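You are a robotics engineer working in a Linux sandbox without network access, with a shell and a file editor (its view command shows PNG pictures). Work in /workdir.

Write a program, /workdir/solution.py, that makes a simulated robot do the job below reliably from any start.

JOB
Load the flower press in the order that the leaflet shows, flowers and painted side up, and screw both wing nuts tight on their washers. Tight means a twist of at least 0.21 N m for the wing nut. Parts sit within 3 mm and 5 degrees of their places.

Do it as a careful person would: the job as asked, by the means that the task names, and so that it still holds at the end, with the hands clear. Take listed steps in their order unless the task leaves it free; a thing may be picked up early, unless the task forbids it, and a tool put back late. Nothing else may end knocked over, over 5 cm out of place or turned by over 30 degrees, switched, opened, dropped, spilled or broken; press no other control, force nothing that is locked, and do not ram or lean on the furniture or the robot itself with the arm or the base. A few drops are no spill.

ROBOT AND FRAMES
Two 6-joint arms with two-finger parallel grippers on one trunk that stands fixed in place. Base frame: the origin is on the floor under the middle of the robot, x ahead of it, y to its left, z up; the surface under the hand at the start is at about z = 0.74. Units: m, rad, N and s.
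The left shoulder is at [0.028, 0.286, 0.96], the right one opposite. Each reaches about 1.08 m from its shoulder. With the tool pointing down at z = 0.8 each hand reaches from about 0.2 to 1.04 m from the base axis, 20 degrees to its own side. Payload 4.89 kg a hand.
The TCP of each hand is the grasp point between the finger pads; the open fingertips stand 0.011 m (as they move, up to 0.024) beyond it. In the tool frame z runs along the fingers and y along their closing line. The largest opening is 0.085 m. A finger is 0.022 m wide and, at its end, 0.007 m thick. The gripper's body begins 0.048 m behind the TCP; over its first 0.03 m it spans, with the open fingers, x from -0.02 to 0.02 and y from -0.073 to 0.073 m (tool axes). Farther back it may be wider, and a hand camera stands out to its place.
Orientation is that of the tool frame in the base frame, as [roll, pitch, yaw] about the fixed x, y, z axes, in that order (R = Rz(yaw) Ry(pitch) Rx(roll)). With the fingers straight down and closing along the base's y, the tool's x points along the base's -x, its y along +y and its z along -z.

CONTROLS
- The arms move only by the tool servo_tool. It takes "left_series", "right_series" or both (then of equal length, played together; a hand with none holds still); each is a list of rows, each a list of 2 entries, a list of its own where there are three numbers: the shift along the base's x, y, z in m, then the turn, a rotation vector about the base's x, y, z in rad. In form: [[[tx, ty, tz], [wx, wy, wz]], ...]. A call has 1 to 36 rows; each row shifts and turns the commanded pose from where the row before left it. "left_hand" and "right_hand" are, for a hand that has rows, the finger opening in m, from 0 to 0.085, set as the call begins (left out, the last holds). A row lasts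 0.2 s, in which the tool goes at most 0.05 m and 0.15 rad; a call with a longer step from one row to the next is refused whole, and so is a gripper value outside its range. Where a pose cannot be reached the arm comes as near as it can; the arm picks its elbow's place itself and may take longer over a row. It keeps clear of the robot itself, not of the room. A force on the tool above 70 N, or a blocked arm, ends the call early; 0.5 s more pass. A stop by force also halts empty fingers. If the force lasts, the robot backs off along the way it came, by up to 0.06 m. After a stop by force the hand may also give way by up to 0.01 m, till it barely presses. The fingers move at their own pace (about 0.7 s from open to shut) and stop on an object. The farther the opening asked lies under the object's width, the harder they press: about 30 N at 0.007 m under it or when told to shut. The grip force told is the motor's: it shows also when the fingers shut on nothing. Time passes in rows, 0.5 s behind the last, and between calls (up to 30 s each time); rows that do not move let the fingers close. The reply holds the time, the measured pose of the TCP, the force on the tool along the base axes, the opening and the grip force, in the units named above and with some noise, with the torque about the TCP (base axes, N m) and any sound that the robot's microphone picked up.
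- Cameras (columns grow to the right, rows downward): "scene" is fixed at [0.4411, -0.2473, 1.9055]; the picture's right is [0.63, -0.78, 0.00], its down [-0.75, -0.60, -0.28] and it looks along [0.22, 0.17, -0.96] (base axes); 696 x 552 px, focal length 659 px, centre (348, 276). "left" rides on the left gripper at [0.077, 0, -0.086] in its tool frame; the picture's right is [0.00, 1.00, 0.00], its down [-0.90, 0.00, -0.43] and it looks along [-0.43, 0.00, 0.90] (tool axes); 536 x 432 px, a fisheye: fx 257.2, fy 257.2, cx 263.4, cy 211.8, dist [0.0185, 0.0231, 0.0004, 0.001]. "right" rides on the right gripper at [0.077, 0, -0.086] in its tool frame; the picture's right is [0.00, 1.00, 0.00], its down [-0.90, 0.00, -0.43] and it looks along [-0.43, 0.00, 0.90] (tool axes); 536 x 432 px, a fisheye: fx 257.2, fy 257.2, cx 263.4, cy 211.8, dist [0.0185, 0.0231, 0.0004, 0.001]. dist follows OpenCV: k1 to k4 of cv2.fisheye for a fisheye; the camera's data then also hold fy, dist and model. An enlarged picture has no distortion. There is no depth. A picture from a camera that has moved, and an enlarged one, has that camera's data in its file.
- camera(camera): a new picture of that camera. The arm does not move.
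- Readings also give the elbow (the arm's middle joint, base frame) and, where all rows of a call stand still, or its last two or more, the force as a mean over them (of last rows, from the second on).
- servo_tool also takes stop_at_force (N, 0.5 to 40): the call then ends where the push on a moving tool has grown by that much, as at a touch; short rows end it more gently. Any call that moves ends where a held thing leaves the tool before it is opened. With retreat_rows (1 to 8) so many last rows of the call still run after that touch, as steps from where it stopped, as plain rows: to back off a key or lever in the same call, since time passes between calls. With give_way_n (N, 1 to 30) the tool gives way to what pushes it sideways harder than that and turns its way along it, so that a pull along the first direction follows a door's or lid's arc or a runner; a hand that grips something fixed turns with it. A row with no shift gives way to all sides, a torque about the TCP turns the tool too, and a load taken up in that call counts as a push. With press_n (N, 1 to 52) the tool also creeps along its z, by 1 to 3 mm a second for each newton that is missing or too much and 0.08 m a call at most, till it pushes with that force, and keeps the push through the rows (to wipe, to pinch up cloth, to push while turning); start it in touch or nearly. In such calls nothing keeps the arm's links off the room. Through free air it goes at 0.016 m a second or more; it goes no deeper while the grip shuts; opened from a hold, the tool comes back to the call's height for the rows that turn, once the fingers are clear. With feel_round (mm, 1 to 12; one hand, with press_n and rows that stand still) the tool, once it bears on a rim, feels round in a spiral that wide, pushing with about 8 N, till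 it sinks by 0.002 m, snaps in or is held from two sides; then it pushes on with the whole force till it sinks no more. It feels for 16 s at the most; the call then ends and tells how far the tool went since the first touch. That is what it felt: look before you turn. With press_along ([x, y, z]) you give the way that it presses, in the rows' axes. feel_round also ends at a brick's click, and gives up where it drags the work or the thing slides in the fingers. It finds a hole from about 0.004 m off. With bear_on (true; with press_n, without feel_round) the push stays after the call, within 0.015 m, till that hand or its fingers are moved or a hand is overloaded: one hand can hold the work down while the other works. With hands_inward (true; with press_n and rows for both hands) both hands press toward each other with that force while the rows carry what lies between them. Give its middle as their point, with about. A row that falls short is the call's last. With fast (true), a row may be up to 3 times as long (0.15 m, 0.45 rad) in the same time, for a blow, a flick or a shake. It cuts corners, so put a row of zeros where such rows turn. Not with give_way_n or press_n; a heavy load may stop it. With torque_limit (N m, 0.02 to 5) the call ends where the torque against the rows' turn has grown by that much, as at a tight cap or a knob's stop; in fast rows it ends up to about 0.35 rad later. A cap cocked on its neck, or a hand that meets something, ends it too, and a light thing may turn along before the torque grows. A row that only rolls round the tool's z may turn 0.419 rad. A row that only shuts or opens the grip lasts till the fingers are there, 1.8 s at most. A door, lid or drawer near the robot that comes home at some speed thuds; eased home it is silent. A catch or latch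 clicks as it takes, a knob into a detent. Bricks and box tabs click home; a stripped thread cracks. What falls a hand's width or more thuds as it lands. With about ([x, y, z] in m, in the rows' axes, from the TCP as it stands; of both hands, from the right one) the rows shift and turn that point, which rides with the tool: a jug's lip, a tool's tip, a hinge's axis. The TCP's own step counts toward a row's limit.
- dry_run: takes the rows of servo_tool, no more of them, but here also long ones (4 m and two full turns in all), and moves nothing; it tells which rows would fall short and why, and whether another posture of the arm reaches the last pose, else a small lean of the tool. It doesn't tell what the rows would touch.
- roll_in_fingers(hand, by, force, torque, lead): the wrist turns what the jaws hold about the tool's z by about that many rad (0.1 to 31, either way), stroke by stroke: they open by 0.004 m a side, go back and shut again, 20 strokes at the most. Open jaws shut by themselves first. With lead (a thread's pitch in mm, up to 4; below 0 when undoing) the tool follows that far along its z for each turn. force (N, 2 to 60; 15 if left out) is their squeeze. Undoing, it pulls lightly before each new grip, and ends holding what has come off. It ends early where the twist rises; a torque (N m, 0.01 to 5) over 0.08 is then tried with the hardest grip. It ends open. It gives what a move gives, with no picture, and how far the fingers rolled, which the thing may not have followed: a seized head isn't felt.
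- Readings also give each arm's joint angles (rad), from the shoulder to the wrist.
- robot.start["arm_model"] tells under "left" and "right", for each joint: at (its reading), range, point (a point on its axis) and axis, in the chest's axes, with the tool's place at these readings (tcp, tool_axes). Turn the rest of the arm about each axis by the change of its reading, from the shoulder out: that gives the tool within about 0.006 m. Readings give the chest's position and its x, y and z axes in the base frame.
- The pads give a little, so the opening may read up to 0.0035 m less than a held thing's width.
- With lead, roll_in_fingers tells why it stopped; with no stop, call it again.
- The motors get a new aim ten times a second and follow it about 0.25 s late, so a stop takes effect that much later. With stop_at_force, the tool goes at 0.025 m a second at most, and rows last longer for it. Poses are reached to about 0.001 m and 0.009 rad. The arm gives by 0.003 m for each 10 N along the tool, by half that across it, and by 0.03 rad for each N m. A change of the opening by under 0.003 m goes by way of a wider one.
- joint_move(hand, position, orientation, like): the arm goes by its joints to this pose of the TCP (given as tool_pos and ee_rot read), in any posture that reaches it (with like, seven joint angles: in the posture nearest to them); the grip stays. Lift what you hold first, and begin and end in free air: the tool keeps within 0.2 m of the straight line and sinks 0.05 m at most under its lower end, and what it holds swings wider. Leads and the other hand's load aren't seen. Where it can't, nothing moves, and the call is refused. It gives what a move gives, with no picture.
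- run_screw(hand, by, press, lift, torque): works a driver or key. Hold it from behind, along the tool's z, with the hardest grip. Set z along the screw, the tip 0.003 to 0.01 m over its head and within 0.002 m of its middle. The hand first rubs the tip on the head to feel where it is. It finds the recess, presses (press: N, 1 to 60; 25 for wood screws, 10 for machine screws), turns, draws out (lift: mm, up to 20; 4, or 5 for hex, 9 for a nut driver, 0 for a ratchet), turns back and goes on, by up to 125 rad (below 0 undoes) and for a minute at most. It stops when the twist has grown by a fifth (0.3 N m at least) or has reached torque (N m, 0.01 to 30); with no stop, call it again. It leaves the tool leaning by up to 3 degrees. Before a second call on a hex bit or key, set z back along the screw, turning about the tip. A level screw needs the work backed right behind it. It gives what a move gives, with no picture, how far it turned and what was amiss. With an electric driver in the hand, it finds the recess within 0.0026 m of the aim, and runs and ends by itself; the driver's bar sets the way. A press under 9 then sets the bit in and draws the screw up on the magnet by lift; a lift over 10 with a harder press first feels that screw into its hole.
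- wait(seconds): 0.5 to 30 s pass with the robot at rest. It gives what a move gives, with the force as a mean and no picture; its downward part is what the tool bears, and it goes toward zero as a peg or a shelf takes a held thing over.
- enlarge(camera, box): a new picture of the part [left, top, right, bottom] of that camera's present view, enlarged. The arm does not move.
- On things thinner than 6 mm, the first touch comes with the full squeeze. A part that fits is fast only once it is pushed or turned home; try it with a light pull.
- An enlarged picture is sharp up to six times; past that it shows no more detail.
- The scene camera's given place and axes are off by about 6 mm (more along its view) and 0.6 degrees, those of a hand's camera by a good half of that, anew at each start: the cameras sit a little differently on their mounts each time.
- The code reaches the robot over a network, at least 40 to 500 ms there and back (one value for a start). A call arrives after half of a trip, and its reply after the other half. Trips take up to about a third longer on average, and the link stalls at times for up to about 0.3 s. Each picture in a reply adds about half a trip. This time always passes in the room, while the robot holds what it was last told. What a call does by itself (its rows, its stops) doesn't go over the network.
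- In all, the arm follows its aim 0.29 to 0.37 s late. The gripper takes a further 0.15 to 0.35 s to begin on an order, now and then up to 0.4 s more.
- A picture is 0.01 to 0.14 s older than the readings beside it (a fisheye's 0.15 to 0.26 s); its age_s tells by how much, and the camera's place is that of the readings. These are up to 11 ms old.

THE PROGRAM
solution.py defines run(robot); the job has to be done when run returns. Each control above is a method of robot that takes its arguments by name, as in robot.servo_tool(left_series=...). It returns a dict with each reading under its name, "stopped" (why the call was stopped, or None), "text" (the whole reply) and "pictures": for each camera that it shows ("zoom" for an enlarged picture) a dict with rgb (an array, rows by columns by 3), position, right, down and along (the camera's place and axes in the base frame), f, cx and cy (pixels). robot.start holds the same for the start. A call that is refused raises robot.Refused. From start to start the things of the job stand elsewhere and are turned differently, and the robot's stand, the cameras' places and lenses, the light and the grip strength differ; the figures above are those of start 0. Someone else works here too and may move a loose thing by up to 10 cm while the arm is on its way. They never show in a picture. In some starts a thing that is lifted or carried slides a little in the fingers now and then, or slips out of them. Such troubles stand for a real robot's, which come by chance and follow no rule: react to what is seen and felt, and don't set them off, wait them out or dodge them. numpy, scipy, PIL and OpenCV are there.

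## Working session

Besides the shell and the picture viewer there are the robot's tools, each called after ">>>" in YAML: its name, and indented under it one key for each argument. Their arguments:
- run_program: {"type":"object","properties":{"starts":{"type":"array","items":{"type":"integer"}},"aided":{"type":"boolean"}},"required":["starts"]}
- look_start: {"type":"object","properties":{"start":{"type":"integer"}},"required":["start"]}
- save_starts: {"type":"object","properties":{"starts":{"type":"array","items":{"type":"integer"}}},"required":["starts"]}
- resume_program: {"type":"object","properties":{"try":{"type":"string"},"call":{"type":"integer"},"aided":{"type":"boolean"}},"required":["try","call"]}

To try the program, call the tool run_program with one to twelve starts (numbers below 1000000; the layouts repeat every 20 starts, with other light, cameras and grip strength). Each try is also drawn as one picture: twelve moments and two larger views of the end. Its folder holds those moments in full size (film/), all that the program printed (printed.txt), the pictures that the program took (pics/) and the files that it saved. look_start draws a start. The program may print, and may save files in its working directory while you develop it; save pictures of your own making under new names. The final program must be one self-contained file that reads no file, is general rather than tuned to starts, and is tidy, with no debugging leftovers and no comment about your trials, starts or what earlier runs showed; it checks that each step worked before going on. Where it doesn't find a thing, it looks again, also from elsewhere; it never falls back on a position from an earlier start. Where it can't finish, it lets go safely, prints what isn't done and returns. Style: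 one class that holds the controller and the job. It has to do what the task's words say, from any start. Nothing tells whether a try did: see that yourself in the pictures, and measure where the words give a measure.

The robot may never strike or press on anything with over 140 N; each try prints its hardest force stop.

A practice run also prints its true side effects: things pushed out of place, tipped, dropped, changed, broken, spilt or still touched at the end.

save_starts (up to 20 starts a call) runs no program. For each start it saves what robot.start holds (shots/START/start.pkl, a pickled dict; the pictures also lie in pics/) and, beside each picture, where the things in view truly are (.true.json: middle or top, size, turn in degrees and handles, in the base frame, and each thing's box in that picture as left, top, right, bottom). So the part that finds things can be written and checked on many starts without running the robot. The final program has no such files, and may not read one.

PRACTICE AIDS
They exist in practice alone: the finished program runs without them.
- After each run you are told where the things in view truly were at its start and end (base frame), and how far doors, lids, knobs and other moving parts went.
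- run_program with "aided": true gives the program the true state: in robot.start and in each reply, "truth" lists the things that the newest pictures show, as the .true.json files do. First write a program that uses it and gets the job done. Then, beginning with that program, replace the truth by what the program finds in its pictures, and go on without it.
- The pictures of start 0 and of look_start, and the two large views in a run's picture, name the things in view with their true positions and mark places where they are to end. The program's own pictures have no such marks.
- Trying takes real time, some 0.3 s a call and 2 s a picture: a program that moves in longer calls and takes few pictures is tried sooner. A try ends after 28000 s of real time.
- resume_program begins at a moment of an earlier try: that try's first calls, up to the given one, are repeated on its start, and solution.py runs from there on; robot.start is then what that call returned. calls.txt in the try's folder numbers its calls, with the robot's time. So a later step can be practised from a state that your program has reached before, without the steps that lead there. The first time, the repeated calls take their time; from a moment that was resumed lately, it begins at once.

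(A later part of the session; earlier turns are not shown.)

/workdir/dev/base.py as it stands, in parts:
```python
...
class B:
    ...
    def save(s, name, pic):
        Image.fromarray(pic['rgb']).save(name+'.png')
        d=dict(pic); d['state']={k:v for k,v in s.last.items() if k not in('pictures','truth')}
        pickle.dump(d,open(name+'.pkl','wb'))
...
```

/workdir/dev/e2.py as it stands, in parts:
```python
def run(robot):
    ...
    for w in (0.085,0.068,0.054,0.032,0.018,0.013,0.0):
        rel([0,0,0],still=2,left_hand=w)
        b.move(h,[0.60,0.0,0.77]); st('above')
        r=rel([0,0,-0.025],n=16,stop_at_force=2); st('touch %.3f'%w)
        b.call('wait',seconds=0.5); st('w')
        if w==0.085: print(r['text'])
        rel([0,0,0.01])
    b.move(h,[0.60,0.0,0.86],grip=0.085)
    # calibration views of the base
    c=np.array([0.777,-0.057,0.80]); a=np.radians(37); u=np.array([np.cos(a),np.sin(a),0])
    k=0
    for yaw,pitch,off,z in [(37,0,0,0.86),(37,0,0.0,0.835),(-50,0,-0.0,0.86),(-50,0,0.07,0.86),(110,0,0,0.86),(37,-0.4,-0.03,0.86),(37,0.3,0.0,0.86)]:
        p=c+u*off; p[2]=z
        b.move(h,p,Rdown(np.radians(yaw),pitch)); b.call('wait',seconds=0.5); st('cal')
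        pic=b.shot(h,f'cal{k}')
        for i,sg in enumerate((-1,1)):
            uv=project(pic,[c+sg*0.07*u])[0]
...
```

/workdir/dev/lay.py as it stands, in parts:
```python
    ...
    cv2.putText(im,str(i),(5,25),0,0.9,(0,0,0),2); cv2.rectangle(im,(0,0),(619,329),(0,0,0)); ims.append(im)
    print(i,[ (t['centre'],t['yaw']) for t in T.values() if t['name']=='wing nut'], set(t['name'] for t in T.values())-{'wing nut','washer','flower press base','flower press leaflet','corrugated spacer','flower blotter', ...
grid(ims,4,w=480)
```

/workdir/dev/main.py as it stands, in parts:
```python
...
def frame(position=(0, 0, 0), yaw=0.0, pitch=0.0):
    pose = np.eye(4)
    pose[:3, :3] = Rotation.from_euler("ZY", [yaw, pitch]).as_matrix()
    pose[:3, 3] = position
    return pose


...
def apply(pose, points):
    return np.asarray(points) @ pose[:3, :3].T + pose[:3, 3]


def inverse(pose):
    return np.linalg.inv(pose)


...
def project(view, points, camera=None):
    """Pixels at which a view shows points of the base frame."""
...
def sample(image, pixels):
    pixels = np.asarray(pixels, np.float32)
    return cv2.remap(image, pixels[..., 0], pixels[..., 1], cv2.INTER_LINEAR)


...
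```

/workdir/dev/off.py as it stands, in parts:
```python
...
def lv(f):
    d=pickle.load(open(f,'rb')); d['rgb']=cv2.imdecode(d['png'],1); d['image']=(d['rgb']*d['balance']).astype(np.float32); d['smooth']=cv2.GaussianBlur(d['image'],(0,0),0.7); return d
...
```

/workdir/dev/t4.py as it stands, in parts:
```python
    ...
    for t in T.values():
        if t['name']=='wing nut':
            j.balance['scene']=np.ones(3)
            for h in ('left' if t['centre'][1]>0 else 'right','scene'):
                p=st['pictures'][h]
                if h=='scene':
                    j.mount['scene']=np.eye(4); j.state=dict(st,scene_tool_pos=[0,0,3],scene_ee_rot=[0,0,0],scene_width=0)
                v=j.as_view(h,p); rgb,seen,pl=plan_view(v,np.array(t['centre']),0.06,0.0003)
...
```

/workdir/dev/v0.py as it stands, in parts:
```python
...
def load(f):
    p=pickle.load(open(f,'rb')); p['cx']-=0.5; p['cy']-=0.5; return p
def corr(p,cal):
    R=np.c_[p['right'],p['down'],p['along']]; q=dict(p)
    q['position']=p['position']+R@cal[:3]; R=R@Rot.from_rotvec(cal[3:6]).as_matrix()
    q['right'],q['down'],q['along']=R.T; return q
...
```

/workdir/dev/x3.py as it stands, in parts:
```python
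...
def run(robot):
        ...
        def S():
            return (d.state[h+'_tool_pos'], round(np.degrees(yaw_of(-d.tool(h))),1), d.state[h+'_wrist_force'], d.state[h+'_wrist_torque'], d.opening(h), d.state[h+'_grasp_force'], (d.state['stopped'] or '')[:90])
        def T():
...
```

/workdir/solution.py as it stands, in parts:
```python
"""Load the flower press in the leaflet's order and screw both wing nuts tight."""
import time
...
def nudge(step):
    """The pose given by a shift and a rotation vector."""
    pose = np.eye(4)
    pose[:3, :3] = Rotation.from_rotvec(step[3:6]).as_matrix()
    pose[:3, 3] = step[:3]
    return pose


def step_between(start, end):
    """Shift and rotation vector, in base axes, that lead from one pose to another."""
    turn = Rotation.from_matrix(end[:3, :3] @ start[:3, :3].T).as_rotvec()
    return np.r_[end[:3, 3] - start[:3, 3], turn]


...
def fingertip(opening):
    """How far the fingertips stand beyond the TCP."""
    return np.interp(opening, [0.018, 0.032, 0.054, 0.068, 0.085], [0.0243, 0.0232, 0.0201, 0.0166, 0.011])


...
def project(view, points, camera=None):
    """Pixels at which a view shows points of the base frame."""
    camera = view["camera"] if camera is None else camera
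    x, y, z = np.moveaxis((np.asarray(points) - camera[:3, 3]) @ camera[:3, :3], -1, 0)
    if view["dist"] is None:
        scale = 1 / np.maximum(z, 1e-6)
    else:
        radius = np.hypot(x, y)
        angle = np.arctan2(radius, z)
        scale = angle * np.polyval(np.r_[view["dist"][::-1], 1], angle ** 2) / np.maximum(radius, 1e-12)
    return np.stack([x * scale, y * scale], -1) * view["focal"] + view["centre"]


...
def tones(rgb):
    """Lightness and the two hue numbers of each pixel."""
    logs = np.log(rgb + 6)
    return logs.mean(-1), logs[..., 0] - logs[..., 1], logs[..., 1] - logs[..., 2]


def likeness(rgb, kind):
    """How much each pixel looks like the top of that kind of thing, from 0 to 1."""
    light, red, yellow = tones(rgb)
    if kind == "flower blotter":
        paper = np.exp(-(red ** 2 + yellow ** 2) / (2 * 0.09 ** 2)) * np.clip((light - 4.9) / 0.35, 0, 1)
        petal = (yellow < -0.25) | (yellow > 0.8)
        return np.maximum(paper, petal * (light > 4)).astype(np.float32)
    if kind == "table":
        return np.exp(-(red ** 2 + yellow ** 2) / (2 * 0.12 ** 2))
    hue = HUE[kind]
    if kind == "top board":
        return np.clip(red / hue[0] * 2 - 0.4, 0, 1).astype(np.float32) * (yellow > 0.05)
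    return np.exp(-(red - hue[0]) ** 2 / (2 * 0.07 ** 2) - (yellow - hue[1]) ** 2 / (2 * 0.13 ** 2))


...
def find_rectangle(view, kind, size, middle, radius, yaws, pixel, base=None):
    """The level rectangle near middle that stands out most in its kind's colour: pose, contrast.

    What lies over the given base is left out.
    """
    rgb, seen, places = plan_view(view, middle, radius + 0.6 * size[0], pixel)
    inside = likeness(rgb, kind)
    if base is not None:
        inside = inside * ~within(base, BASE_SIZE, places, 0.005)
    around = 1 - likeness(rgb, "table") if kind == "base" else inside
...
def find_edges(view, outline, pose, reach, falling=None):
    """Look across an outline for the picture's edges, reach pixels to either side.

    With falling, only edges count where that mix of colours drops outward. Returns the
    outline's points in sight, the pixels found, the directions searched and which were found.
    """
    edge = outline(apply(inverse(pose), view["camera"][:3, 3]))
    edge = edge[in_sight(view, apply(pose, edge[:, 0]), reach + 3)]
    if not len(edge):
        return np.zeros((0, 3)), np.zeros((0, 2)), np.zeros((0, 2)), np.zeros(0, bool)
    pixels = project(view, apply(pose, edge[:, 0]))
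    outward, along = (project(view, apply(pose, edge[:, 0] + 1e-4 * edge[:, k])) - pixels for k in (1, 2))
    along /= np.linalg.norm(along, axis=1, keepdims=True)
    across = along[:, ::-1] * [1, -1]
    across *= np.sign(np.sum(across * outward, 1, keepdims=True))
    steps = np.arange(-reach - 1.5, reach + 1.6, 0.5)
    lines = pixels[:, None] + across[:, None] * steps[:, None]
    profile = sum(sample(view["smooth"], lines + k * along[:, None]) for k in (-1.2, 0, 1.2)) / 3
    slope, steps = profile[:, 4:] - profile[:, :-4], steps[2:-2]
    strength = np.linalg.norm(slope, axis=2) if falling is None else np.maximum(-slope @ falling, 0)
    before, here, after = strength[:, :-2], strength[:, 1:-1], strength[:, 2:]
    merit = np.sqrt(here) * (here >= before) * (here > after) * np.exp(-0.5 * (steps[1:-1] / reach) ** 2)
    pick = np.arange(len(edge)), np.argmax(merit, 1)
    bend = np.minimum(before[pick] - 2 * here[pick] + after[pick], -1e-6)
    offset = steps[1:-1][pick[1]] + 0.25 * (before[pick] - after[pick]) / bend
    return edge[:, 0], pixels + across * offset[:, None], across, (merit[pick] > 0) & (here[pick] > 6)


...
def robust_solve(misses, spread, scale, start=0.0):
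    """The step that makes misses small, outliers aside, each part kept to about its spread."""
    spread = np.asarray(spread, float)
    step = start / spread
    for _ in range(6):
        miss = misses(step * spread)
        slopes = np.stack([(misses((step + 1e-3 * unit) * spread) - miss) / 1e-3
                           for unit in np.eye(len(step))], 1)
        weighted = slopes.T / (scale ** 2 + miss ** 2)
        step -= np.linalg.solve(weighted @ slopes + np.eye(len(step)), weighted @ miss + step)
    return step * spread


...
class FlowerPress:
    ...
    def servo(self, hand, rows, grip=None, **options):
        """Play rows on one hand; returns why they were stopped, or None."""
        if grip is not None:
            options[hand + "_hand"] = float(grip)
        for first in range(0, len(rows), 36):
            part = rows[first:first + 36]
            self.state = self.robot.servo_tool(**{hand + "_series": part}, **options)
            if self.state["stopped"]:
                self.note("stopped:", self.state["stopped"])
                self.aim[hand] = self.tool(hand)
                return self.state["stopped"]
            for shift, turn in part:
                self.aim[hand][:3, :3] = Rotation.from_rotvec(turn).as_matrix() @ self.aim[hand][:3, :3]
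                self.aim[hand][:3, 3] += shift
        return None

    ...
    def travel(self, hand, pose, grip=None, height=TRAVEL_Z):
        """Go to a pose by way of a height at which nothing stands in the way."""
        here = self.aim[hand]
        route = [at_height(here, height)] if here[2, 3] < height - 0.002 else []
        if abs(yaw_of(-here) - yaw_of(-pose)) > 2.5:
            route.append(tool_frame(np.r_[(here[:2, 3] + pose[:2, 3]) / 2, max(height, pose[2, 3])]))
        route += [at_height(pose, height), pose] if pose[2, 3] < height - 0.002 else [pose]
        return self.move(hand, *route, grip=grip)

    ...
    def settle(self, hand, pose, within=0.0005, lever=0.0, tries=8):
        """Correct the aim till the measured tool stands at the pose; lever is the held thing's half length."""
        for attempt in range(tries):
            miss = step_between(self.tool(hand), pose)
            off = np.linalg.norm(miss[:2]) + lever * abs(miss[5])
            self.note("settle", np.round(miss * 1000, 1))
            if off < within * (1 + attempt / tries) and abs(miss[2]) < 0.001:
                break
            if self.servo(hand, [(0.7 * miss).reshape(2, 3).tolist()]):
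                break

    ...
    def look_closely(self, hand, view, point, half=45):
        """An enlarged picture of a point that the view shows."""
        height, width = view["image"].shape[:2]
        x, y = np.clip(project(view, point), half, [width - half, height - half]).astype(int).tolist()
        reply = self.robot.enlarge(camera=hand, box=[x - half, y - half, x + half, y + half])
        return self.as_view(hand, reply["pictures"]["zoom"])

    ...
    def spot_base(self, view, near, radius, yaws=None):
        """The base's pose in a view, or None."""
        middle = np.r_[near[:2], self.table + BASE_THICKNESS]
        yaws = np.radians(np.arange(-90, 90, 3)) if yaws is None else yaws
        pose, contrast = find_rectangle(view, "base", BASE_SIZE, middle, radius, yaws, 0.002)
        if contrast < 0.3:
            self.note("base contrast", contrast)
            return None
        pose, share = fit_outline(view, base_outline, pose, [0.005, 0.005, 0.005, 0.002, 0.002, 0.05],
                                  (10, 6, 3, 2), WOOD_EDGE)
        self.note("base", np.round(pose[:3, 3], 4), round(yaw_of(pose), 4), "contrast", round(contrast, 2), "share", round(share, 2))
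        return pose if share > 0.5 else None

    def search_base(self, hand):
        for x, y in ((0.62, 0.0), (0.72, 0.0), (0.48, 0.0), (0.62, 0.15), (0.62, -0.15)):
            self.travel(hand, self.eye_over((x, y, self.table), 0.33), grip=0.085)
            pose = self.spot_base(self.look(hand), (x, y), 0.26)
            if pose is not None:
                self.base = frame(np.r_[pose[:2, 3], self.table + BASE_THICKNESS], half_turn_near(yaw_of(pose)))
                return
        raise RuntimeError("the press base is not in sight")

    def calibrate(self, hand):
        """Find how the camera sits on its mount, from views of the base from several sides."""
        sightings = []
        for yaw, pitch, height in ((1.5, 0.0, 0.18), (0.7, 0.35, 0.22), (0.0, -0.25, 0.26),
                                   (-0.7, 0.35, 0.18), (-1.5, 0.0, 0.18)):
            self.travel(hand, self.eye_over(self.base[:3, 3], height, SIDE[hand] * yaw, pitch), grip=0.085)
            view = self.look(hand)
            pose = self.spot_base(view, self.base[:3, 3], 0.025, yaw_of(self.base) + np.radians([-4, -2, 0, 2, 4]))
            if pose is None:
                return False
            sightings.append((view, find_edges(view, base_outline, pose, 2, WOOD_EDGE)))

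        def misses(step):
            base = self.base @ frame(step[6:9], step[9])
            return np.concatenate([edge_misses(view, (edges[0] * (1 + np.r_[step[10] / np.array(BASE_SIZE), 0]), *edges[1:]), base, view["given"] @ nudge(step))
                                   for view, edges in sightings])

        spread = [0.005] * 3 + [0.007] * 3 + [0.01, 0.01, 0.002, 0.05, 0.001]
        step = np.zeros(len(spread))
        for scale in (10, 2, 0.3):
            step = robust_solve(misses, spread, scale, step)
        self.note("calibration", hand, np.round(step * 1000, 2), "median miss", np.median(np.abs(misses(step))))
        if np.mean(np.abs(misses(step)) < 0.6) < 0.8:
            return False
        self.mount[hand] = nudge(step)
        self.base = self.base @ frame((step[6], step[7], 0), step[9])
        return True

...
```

View /workdir/pics/m.png

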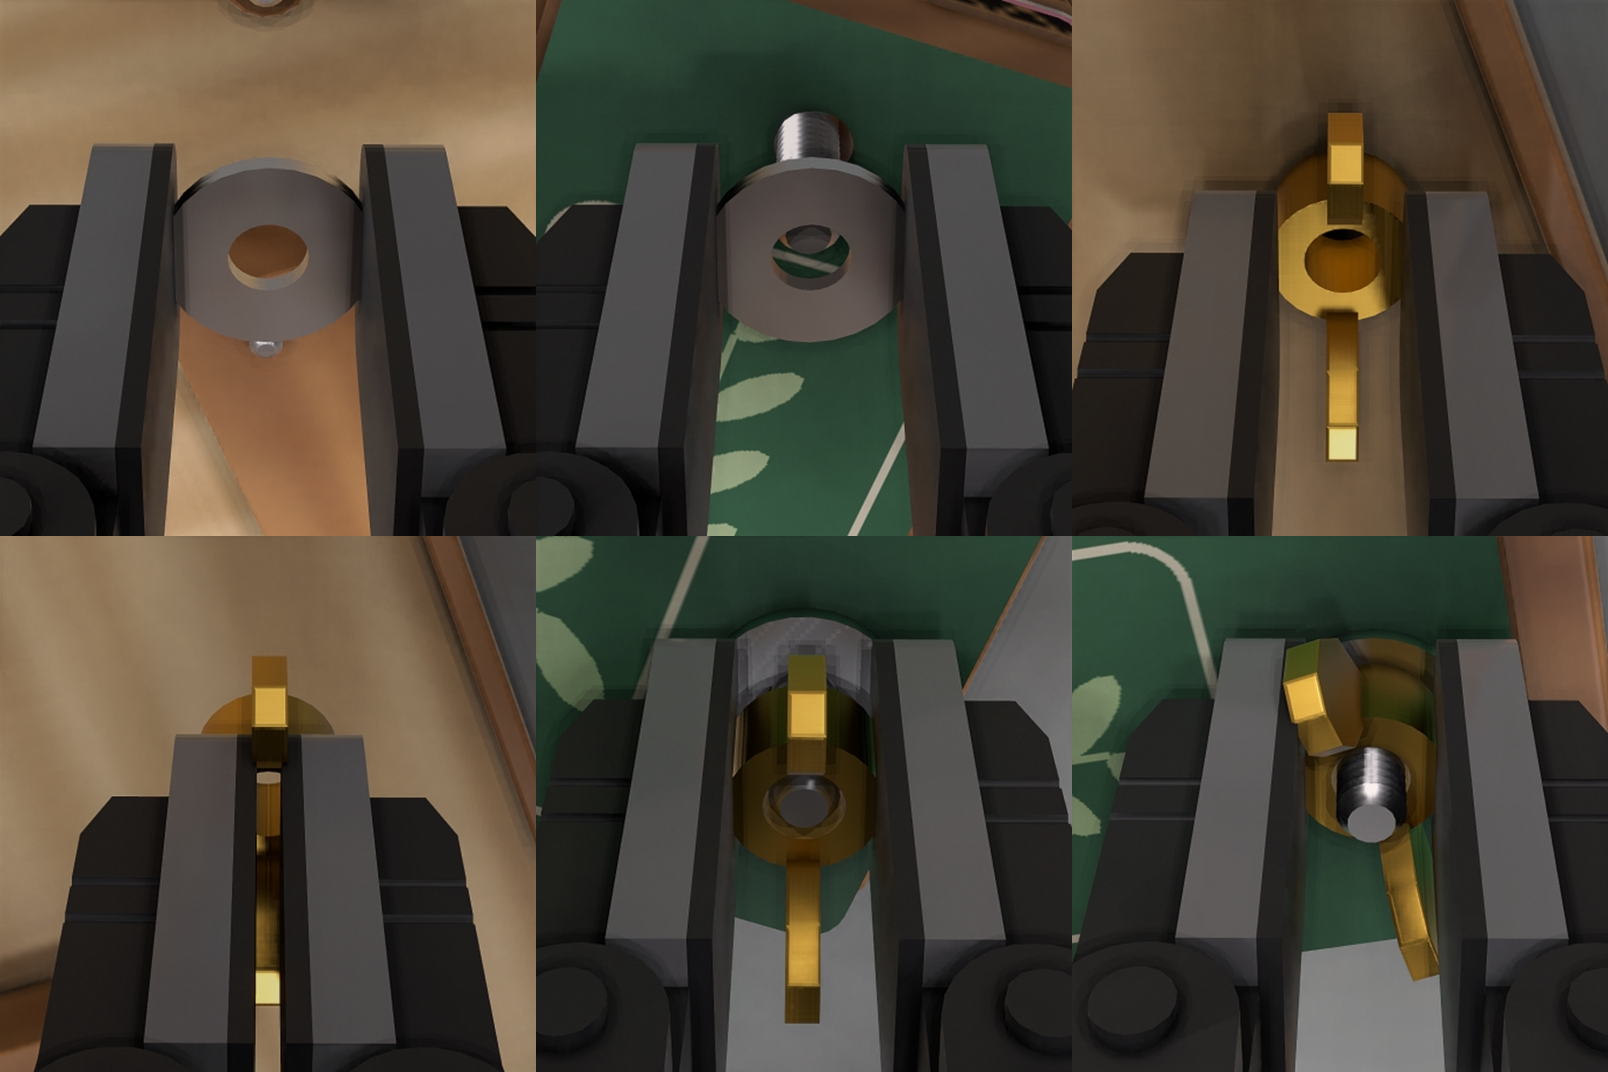

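```bash
cd /workdir/dev && cat > t6.py <<'EOF'
from off import *
from scipy.signal import find_peaks
def rays(f,c,yaw):
    v=lv(f'/workdir/runs/{f}.pkl'); N=frame(c,yaw); eye=apply(inverse(N),v['camera'][:3,3])
    x=np.arange(-0.03,0.035,0.00002); P=apply(N,np.c_[x,0*x+eye[1]*0,0*x]); 
    im=sum(sample(v['smooth'],project(v,apply(N,np.c_[x,0*x+dy,0*x]))[None])[0] for dy in (-0.0005,0,0.0005))/3
    g=np.linalg.norm(im[10:]-im[:-10],axis=1); pk=find_peaks(g,height=14,distance=25)[0]
    print(f,'eye',eye*1000,'\n  ',[(round(x[5:-5][k]*1000,2),int(g[k])) for k in pk]); return eye
rays('008_start1/v002',(0.4836,0.23767,0.756),np.radians(89))
rays('008_start1/v004',(0.4836,0.23767,0.756),np.radians(89))
rays('007_start1/v004',(0.48366,0.2375,0.756),np.radians(89))
EOF
python3 t6.py | sed 's/np.float64//g'
```

```text
008_start1/v002 eye [ -0.7519  -2.2666 144.6458] 
   [((-26.96), 204), ((-16.94), 38), ((-15.04), 101), ((-14.5), 84), ((-11.3), 43), ((-5.52), 146), ((-3.28), 163), ((3.32), 54), ((5.5), 70), ((11.02), 96), ((11.54), 42), ((14.9), 74), ((17.06), 50), ((24.2), 163)]
008_start1/v004 eye [-74.824   -1.7311 104.9547] 
   [((-25.22), 127), ((-15.86), 14), ((-14.9), 58), ((-11.74), 88), ((-7.92), 116), ((-3.86), 85), ((-3.36), 130), ((-2.22), 36), ((-1.48), 15), ((3.28), 98), ((5.02), 61), ((18.06), 43), ((18.72), 73), ((22.42), 142), ((32.08), 167)]
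007_start1/v004 eye [-74.9835  -1.8467 102.843 ] 
   [((-24.92), 124), ((-14.92), 58), ((-11.76), 75), ((-7.86), 80), ((-4.46), 17), ((-3.52), 143), ((3.16), 136), ((4.78), 54), ((18.02), 34), ((18.7), 89), ((22.46), 136), ((32.18), 163)]
```

```bash
cd /workdir && cp dev/main.py dev/main_v1.py && cat > dev/main.py <<'EOF'
"""Load the flower press in the leaflet's order and screw both wing nuts tight."""
import time
from collections import namedtuple
from itertools import islice, product

import cv2
import numpy as np
from scipy.spatial.transform import Rotation

# Steps 2 to 9 of the leaflet, from the bottom up; washers and wing nuts follow.
LAYERS = ("spacer", "flower blotter", "pink blotter", "spacer",
          "flower blotter", "pink blotter", "spacer", "top board")

# The kit's measures (m). A thing's pose is that of its top face, a nut's that of its hub's top.
TABLE_Z = 0.74
BASE_SIZE = (0.190, 0.090)
BASE_Z = TABLE_Z + 0.016
BASE_BEVEL = 0.0006
BOLT_X = 0.070
BOLT_LENGTH = 0.0445
BOLT_TIP_RADIUS = 0.002
SHEET_SIZE = (0.168, 0.054)
SHEET_HOLE_RADIUS = 0.004
WASHER_RADIUS = 0.00895
HUB_RADIUS = 0.00646
BORE_RADIUS = 0.00336
WING_WIDTH = 0.0028
WING_CORNERS = ((0.0155, 0.001), (0.0161, 0.00725), (0.0138, 0.00935), (0.0103, 0.0094))
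THICKNESS = {"spacer": 0.004, "flower blotter": 0.002, "pink blotter": 0.002, "top board": 0.009,
             "washer": 0.0016, "wing nut": 0.008}
TRAY_REST_Z = TABLE_Z + 0.0215

# Hues as (log red/green, log green/blue), the grey table being (0, 0).
HUE = {"base": (0.32, 0.35), "spacer": (0.31, 0.36), "pink blotter": (0.39, -0.14)}
WOOD_EDGE = np.array([1.0, 0.0, -1.0])

# Screwing: the twist aimed at (N m), the push that keeps the base from turning along (N),
# and the headings between which the wrist strokes.
TWIST = 0.30
HOLD_DOWN = 22
STROKE_START, STROKE_END = 1.5, 1.5 - np.pi
WING_PLAY = 0.3

SIDE = {"left": 1, "right": -1}
TRAVEL_Z = 0.845
ARM_GIVE = 0.0003
STILL = [[0.0, 0.0, 0.0], [0.0, 0.0, 0.0]]
FINGERS_DOWN = np.diag([-1.0, 1, -1, 1])
FIXED = 1e-6

Edges = namedtuple("Edges", "points part pixels across found")


# ---------------------------------------------------------------- geometry

def frame(position=(0, 0, 0), yaw=0.0):
    return nudge(np.r_[position, 0, 0, yaw])


def nudge(step):
    """The pose given by a shift and a rotation vector."""
    pose = np.eye(4)
    pose[:3, :3] = cv2.Rodrigues(np.array(step[3:6], float))[0]
    pose[:3, 3] = step[:3]
    return pose


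def tool_frame(position, yaw=0.0):
    """Fingers down, closing across the heading yaw, the camera behind them."""
    return frame(position, yaw) @ FINGERS_DOWN


def eye_over(point, tool_z, yaw=0.0):
    """The tool pose at that height that puts the camera straight over a point."""
    return tool_frame((point[0] + 0.077 * np.cos(yaw), point[1] + 0.077 * np.sin(yaw), tool_z), yaw)


def step_between(start, end):
    """Shift and rotation vector, in base axes, that lead from one pose to another."""
    turn = Rotation.from_matrix(end[:3, :3] @ start[:3, :3].T).as_rotvec()
    return np.r_[end[:3, 3] - start[:3, 3], turn]


def shifted(pose, shift):
    return frame(shift) @ pose


def at_height(pose, z):
    return shifted(pose, (0, 0, z - pose[2, 3]))


def apply(pose, points):
    return np.asarray(points) @ pose[:3, :3].T + pose[:3, 3]


def inverse(pose):
    return np.linalg.inv(pose)


def distance(one, other):
    return np.linalg.norm(one[:3, 3] - other[:3, 3])


def yaw_of(pose):
    return np.arctan2(pose[1, 0], pose[0, 0])


def heading_of(tool):
    return yaw_of(-tool)


def tilt_of(pose):
    return np.arccos(min(1.0, abs(pose[2, 2])))


def facing(pose, yaw):
    """A symmetric thing's pose, turned half round if it then points nearer to yaw."""
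    return pose if np.cos(yaw_of(pose) - yaw) >= 0 else pose @ frame(yaw=np.pi)


def fingertip(opening):
    """How far the fingertips stand beyond the TCP."""
    return np.interp(opening, [0.018, 0.032, 0.054, 0.068, 0.085], [0.0243, 0.0232, 0.0201, 0.0166, 0.011])


def rows_through(poses, pace):
    """Rows that lead from pose to pose in straight lines, by at most pace (m) each."""
    rows = []
    for start, end in zip(poses, poses[1:]):
        step = step_between(start, end)
        count = int(np.ceil(max(1, np.linalg.norm(step[:3]) / pace, np.linalg.norm(step[3:]) / 0.14)))
        rows += [(step / count).reshape(2, 3).tolist()] * count
    return rows


def rolling_rows(angle, pace):
    count = int(np.ceil(max(1, abs(angle) / pace)))
    return [[[0.0, 0.0, 0.0], [0.0, 0.0, float(angle / count)]]] * count


# ---------------------------------------------------------------- pictures

def project(view, points, camera=None):
    """Pixels at which a view shows points of the base frame."""
    camera = view["camera"] if camera is None else camera
    x, y, z = np.moveaxis((np.asarray(points) - camera[:3, 3]) @ camera[:3, :3], -1, 0)
    if view["dist"] is None:
        scale = 1 / np.maximum(z, 1e-6)
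    else:
        radius = np.hypot(x, y)
        angle = np.arctan2(radius, z)
        scale = angle * np.polyval(np.r_[view["dist"][::-1], 1], angle ** 2) / np.maximum(radius, 1e-12)
    return np.stack([x * scale, y * scale], -1) * view["focal"] + view["centre"]


def sample(image, pixels):
    pixels = np.asarray(pixels, np.float32)
    return cv2.remap(image, pixels[..., 0], pixels[..., 1], cv2.INTER_LINEAR)


def covered(view, pose, size=SHEET_SIZE):
    """The view with one more rectangle that hides what lies behind it."""
    return dict(view, covers=view["covers"] + [(pose, size)])


def in_sight(view, points, margin=3):
    """Which points lie in the picture, behind neither the gripper nor a cover."""
    pixels = project(view, points)
    height, width = view["image"].shape[:2]
    clear = np.all((pixels > margin) & (pixels < np.array([width, height]) - 1 - margin), -1)
    if view["dist"] is not None:
        clear &= np.linalg.norm(pixels - view["centre"], axis=-1) < 0.535 * width
    to_tool = inverse(view["tool"])
    eye = apply(to_tool, view["camera"][:3, 3])
    ray = apply(to_tool, points) - eye
    spare = 0.55 / view["focal"][0]
    for x in (0.011 + spare, 0.0, -0.011 - spare):
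        share = (x - eye[0]) / np.minimum(ray[..., 0], -1e-9)
        y, z = np.abs(eye[1] + share * ray[..., 1]), eye[2] + share * ray[..., 2]
        finger = (z < fingertip(view["opening"]) + spare) & (y > view["opening"] / 2 - spare) & (y < 0.08)
        clear &= ~((share < 1) & (finger | (z < -0.052)))
    for pose, size in view["covers"]:
        eye = apply(inverse(pose), view["camera"][:3, 3])
        ray = apply(inverse(pose), points) - eye
        hit = eye[:2] - ray[..., :2] * (eye[2] / np.minimum(ray[..., 2:], -1e-9))
        clear &= np.any(np.abs(hit) > np.array(size) / 2 + 0.0008, -1)
    return clear


def tones(rgb):
    """Lightness and the two hue numbers of each pixel."""
    logs = np.log(rgb + 6)
    return logs.mean(-1), logs[..., 0] - logs[..., 1], logs[..., 1] - logs[..., 2]


def likeness(rgb, kind):
    """How much each pixel looks like the top of that kind of thing, from 0 to 1."""
    light, red, yellow = tones(rgb)
    if kind in HUE:
        return np.exp(-(red - HUE[kind][0]) ** 2 / (2 * 0.07 ** 2) - (yellow - HUE[kind][1]) ** 2 / (2 * 0.13 ** 2))
    if kind == "top board":
        return np.clip(-7.4 * red - 0.4, 0, 1) * (yellow > 0.05)
    if kind == "wing nut":
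        return np.clip((yellow - 0.6 * np.maximum(red, 0.2) - 0.2) / 0.3, 0, 1) * (red > -0.05) * (light > 3.3)
    grey = np.exp(-(red ** 2 + yellow ** 2) / (2 * 0.1 ** 2))
    if kind == "flower blotter":
        petal = ((yellow < -0.25) | (yellow > 0.8)) & (light > 4)
        return np.maximum(grey * np.clip((light - 4.9) / 0.35, 0, 1), petal)
    return grey


def find_rectangles(view, kind, size, near, radius, yaws, pixel, least):
    """Level rectangles round near that stand out in their kind's colour, the clearest first."""
    half = round((radius + 0.6 * size[0] + 0.01) / pixel)
    steps = np.arange(-half, half + 1) * pixel
    places = np.stack(np.broadcast_arrays(steps[None, :], steps[:, None], 0.0), -1) + near
    rgb = sample(view["image"], project(view, places))
    seen = in_sight(view, places) & (rgb.max(-1) > 30)
    inside = likeness(rgb, kind)
    around = 1 - likeness(rgb, "table") if kind == "base" else inside
    layers = np.dstack([inside * seen, seen, around * seen]).astype(np.float32)
    inner_box = tuple(2 * round(side / pixel / 2 - 0.5) + 1 for side in size)
    outer_box = tuple(side + 2 * round(0.008 / pixel) for side in inner_box)
    inner_area, ring_area = np.prod(inner_box), np.prod(outer_box) - np.prod(inner_box)
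    best, best_yaw = np.zeros(seen.shape, np.float32), np.zeros(seen.shape)
    for yaw in yaws:
        turn = cv2.getRotationMatrix2D((half, half), np.degrees(yaw), 1)
        turned = cv2.warpAffine(layers, turn, seen.shape)
        inner = cv2.boxFilter(turned, -1, inner_box, normalize=False)
        ring = cv2.boxFilter(turned, -1, outer_box, normalize=False) - inner
        contrast = (inner[..., 0] / np.maximum(inner[..., 1], 0.8 * inner_area)
                    - ring[..., 2] / np.maximum(ring[..., 1], 1)) * (ring[..., 1] > 0.5 * ring_area)
        contrast = cv2.warpAffine(contrast.astype(np.float32), turn, seen.shape,
                                  flags=cv2.INTER_LINEAR | cv2.WARP_INVERSE_MAP)
        best_yaw[contrast > best] = yaw
        best = np.maximum(best, contrast)
    best[(np.linalg.norm(places - near, axis=-1) > radius) | (places[..., 0] > 0.86)] = 0
    while best.max() > least:
        _, peak, _, (column, row) = cv2.minMaxLoc(best)
        yield frame(places[row, column], best_yaw[row, column]), peak
        cv2.circle(best, (column, row), round(max(size[1], 0.02) / pixel), 0, -1)


# ---------------------------------------------------------------- outlines
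# An outline is a list of parts for a given eye; a part holds points with their
# outward and lengthwise directions.

def rectangle_sides(size, z=0.0):
    sides = []
    for sign in (-1, 1):
        sides.append([(x, sign * size[1] / 2, z, 0, sign, 0, 1, 0, 0)
                      for x in np.linspace(-1, 1, 41) * (size[0] / 2 - 0.006)])
        sides.append([(sign * size[0] / 2, y, z, sign, 0, 0, 0, 1, 0)
                      for y in np.linspace(-1, 1, 21) * (size[1] / 2 - 0.006)])
    return [np.reshape(side, (-1, 3, 3)) for side in sides]


def circle(radius, count, centre=(0, 0, 0), hole=False):
    angle = (np.arange(count) + 0.5) * 2 * np.pi / count
    out = np.c_[np.cos(angle), np.sin(angle), 0 * angle]
    return np.stack([centre + radius * out, -out if hole else out, np.cross([0, 0, 1], out)], 1)


def faces(part, eye):
    """Where the wall under an edge is turned to the eye."""
    return np.sum((eye - part[:, 0]) * part[:, 1], -1) > 0


def base_outline(eye):
    return [side[~faces(side, eye)] for side in rectangle_sides(np.array(BASE_SIZE) - BASE_BEVEL, -BASE_BEVEL)]


def sheet_outline(eye):
    holes = [circle(SHEET_HOLE_RADIUS, 16, (x, 0, 0), hole=True) for x in (-BOLT_X, BOLT_X)]
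    return [side[~faces(side, eye)] for side in rectangle_sides(SHEET_SIZE)] + holes


def bolt_outline(eye):
    return np.split(circle(BOLT_TIP_RADIUS, 32), 4)


def washer_outline(eye):
    parts = []
    for top in (circle(WASHER_RADIUS, 64), circle(BORE_RADIUS, 32, hole=True)):
        top[faces(top, eye), 0, 2] = -THICKNESS["washer"]
        parts += [top[top[:, 0, 0] < 0], top[top[:, 0, 0] > 0]]
    return parts


def nut_outline(eye):
    """From above: the hub's rim to both sides of the wings, the bore and the wings' flanks."""
    rim = circle(HUB_RADIUS, 48)
    flanks = [(end * x, side * WING_WIDTH / 2, 0.007, 0, side, 0, 1, 0, 0)
              for end, side, x in product((-1, 1), (-1, 1), np.linspace(0.009, 0.0145, 5))]
    return [rim[rim[:, 0, 1] > 0.0025], rim[rim[:, 0, 1] < -0.0025],
            circle(BORE_RADIUS, 24, hole=True), np.reshape(flanks, (-1, 3, 3))]


def held_nut_outline(eye):
    """What shows between shut fingers: the corners of both wings and the hub's foot."""
    def corners(end, chosen):
        return np.reshape([(end * x, y, z, end, 0, 0, 0, 1, 0)
                           for x, z in chosen for y in (-0.0005, 0, 0.0005)], (-1, 3, 3))
    foot = circle(HUB_RADIUS, 64, (0, 0, -THICKNESS["wing nut"]))
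    return [corners(-1, WING_CORNERS[:3]), corners(1, WING_CORNERS[2:]),
            foot[(foot[:, 0, 0] < -0.003) & (np.abs(foot[:, 0, 1]) > 0.0022)]]


# ---------------------------------------------------------------- edge fitting

def find_edges(view, outline, pose, reach, falling=None):
    """Look across an outline for the picture's edges, reach pixels to either side.

    With falling, only edges count where that mix of colours drops outward.
    Returns None if too little of the outline is in sight.
    """
    parts = outline(apply(inverse(pose), view["camera"][:3, 3]))
    edge, part = np.concatenate(parts), np.repeat(np.arange(len(parts)), [len(part) for part in parts])
    shown = in_sight(view, apply(pose, edge[:, 0]), reach + 3)
    edge, part = edge[shown], part[shown]
    if len(edge) < 12:
        return None
    pixels = project(view, apply(pose, edge[:, 0]))
    outward, along = (project(view, apply(pose, edge[:, 0] + 1e-4 * edge[:, k])) - pixels for k in (1, 2))
    along /= np.linalg.norm(along, axis=1, keepdims=True)
    across = along[:, ::-1] * [1, -1]
    across *= np.where(np.sum(across * outward, 1, keepdims=True) < 0, -1, 1)
    steps = np.arange(-reach - 1.5, reach + 1.6, 0.5)
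    lines = pixels[:, None] + across[:, None] * steps[:, None]
    profile = sum(sample(view["smooth"], lines + k * along[:, None]) for k in (-1.2, 0, 1.2)) / 3
    slope, steps = profile[:, 4:] - profile[:, :-4], steps[3:-3]
    strength = np.linalg.norm(slope, axis=2) if falling is None else np.maximum(-slope @ falling, 0)
    before, here, after = strength[:, :-2], strength[:, 1:-1], strength[:, 2:]
    merit = np.sqrt(here) * (here >= before) * (here > after) * np.exp(-0.5 * (steps / reach) ** 2)
    pick = np.arange(len(edge)), np.argmax(merit, 1)
    bend = np.minimum(before[pick] - 2 * here[pick] + after[pick], -1e-6)
    offset = steps[pick[1]] + 0.25 * (before[pick] - after[pick]) / bend
    return Edges(edge[:, 0], part, pixels + across * offset[:, None], across, (merit[pick] > 0) & (here[pick] > 6))


def edge_misses(view, edges, pose, camera=None):
    """How many pixels the outline at a pose lies beside each edge that was found."""
    beside = project(view, apply(pose, edges.points), camera) - edges.pixels
    return np.sum(beside * edges.across, 1)[edges.found]


def robust_solve(misses, spread, scale, start=0.0):
    """The step that makes misses small, outliers aside, each part kept to about its spread."""
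    spread = np.asarray(spread, float)
    step = start / spread
    for _ in range(5):
        miss = misses(step * spread)
        slopes = np.stack([(misses((step + 1e-3 * unit) * spread) - miss) / 1e-3
                           for unit in np.eye(len(step))], 1)
        weighted = slopes.T / (scale ** 2 + miss ** 2)
        step -= np.linalg.solve(weighted @ slopes + np.eye(len(step)), weighted @ miss + step)
    return step * spread


def fit_outline(view, outline, start, spread, reaches, falling=None):
    """Move a pose till its outline lies on the picture's edges.

    Returns the pose and its support: the share of the third best part that lies on edges.
    """
    pose, step = start, np.zeros(6)
    for reach in reaches:
        edges = find_edges(view, outline, pose, reach, falling)
        if edges is None or edges.found.sum() < 12:
            return start, 0.0
        step = robust_solve(lambda step: edge_misses(view, edges, start @ nudge(step)), spread, reach / 5, step)
        pose = start @ nudge(step)
    on_edge = np.abs(edge_misses(view, edges, pose)) < (0.7 if view["dist"] is not None else 1.2)
    counts = np.bincount(edges.part, minlength=3)
    hits = np.bincount(edges.part[edges.found], on_edge, len(counts))
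    return pose, np.sort(hits / np.maximum(counts, 6))[-3]


def best_fit(view, outline, starts, spread, reaches):
    """The best supported of the fits from several starts; an early clear one ends the search."""
    best = (starts[0], 0.0)
    for start in starts:
        best = max(best, fit_outline(view, outline, start, spread, reaches), key=lambda fit: fit[1])
        if best[1] > 0.82:
            break
    return best


def slid(pose, shifts, sinks, pitches):
    """Poses that a held thing may have slid to, the nearest first."""
    slides = sorted(product(shifts, sinks, pitches), key=lambda s: abs(s[0]) + abs(s[1]) + 0.03 * abs(s[2]))
    return [pose @ nudge((x, 0, -z, 0, pitch, 0)) for x, z, pitch in slides]


class FlowerPress:
    """The controller and the job. One hand works at a time while the other waits aside."""

    def __init__(self, robot):
        self.robot = robot
        self.state = robot.start
        self.hand = "left"
        self.mount = {hand: np.eye(4) for hand in SIDE}
        self.balance = {hand: self.grey_balance(hand) for hand in SIDE}
        self.base = None
        self.stack = 0.0
        self.held = None
        self.source = None

    def note(self, *words):
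        pass

    # ------------------------------------------------------------ moving

    def reading(self, name):
        return self.state[f"{self.hand}_{name}"]

    def tool(self):
        pose = frame(self.reading("tool_pos"))
        pose[:3, :3] = Rotation.from_euler("xyz", self.reading("ee_rot")).as_matrix()
        return pose

    def servo(self, rows, grip=None, **options):
        """Play rows; returns why they were stopped, or None."""
        if grip is not None:
            options[self.hand + "_hand"] = float(grip)
        for first in range(0, len(rows), 36):
            self.state = self.robot.servo_tool(**{self.hand + "_series": rows[first:first + 36]}, **options)
            if self.state["stopped"]:
                self.note("stopped:", self.state["stopped"])
                break
        return self.state["stopped"]

    def move(self, *poses, pace=0.04, grip=None):
        """Go through free air in straight lines."""
        stopped = self.servo(rows_through([self.tool(), *poses], pace) + [STILL], grip)
        if stopped or distance(self.tool(), poses[-1]) > 0.012:
            self.note(self.state["text"], poses[-1][:3, 3])
            raise RuntimeError(stopped or "a pose is out of reach")

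    def travel(self, pose, grip=None):
        """Go to a pose by way of a height at which nothing stands in the way."""
        if self.tool()[2, 3] < TRAVEL_Z - 0.008:
            self.move(at_height(self.tool(), TRAVEL_Z), pace=0.025)
        here, high = self.tool(), at_height(pose, max(TRAVEL_Z, pose[2, 3]))
        route = [high, pose] if pose[2, 3] < TRAVEL_Z else [pose]
        if abs(heading_of(here) - heading_of(pose)) > 2.5:
            route.insert(0, tool_frame((here[:3, 3] + high[:3, 3]) / 2, (heading_of(here) + heading_of(pose)) / 2))
        self.move(*route, grip=grip)

    def lower(self, z, pace, force):
        """Go straight down to a height or to a touch; returns how far above it the tool stays."""
        self.servo(rows_through([self.tool(), at_height(self.tool(), z)], pace), stop_at_force=force)
        return self.tool()[2, 3] - z

    def settle(self, pose, within, lever=0.0):
        """Correct the aim till the measured tool stands at the pose; lever is the held thing's half length."""
        for attempt in range(8):
            miss = step_between(self.tool(), pose)
            off = np.linalg.norm(miss[:2]) + lever * abs(miss[5])
            arrived = off < within * (1 + attempt / 6) and abs(miss[2]) < 0.001
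            if arrived or np.linalg.norm(self.reading("wrist_force")) > 4:
                break
            if self.servo(rows_through([np.eye(4), nudge(0.8 * miss)], 0.02)):
                raise RuntimeError(self.state["stopped"])
        self.note("settled", attempt, np.round(miss * 1000, 1))

    def grip(self, opening):
        self.servo([STILL], opening)

    def park(self):
        self.travel(tool_frame((0.46, SIDE[self.hand] * 0.44, 1.0)))

    def use(self, hand):
        if hand != self.hand:
            self.park()
            self.hand = hand

    # ------------------------------------------------------------ looking

    def grey_balance(self, hand):
        """The gains that make the table a mid grey."""
        rgb = self.robot.start["pictures"][hand]["rgb"].astype(np.float32)
        light, red, yellow = tones(rgb)
        grey = (np.abs(red) < 0.15) & (np.abs(yellow) < 0.15) & (light > 4.3)
        height, width = grey.shape
        part = np.s_[:height * 3 // 5, width // 5:-width // 5]
        return (145 / np.median(rgb[part][grey[part]], axis=0)).astype(np.float32)

    def as_view(self, picture):
        given = np.eye(4)
        given[:3] = np.c_[picture["right"], picture["down"], picture["along"], picture["position"]]
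        image = picture["rgb"].astype(np.float32) * self.balance[self.hand]
        return {"image": image, "smooth": cv2.GaussianBlur(image, (0, 0), 0.7),
                "given": given, "camera": given @ self.mount[self.hand],
                "focal": np.array([picture["f"], picture.get("fy", picture["f"])]),
                "centre": np.array([picture["cx"], picture["cy"]]) - 0.5,
                "dist": np.array(picture["dist"]) if picture.get("model") == "fisheye" else None,
                "tool": self.tool(), "opening": self.reading("width"), "covers": []}

    def look(self):
        time.sleep(0.2)
        self.state = {**self.state, **self.robot.camera(camera=self.hand)}
        return self.as_view(self.state["pictures"][self.hand])

    def look_closely(self, view, point, half=45):
        """An enlarged picture of a point that the view shows."""
        height, width = view["image"].shape[:2]
        x, y = np.clip(project(view, point), half, [width - half, height - half]).astype(int).tolist()
        reply = self.robot.enlarge(camera=self.hand, box=[x - half, y - half, x + half, y + half])
        return self.as_view(reply["pictures"]["zoom"])

    # ------------------------------------------------------------ the base

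    def top(self):
        """The pose of the stack's top face."""
        return self.base @ frame((0, 0, self.stack))

    def bolt(self, end):
        return self.base @ frame((end * BOLT_X, 0, BOLT_LENGTH))

    def fit_base(self, view, pose, sink=FIXED, reaches=(6, 3, 2)):
        view = covered(view, pose @ frame((0, 0, self.stack)))
        pose, support = fit_outline(view, base_outline, pose, [0.004, 0.004, sink, FIXED, FIXED, 0.04],
                                    reaches, WOOD_EDGE)
        self.note("base", np.round(pose[:3, 3], 4), round(yaw_of(pose), 4), "support", round(support, 2))
        return pose if support > 0.55 else None

    def spot_base(self, view, near, radius, yaws):
        """The base's pose in a view, or None."""
        for rough, contrast in islice(find_rectangles(view, "base", BASE_SIZE, np.r_[near[:2], BASE_Z], radius, yaws, 0.002, 0.12), 4):
            self.note("base contrast", round(contrast, 2))
            pose = self.fit_base(view, rough, 0.005, (10, 6, 3, 2))
            if pose is not None:
                return pose
        return None

    def search_base(self, sheet_in_hand=False):
        for place in ((0.60, 0.0), (0.47, 0.0), (0.69, 0.0), (0.58, 0.14), (0.58, -0.14), (0.45, 0.14), (0.45, -0.14)):
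            self.travel(eye_over(place, 1.0))
            view = self.look()
            if sheet_in_hand:
                view = covered(view, view["tool"] @ self.held)
            pose = self.spot_base(view, place, 0.28, np.radians(np.arange(-90, 90, 3)))
            if pose is not None:
                self.base = facing(at_height(pose, BASE_Z), 0.0 if self.base is None else yaw_of(self.base))
                return
        raise RuntimeError("the press base is not in sight")

    def calibrate(self):
        """Find how the camera sits on its mount, from views of the base from several sides."""
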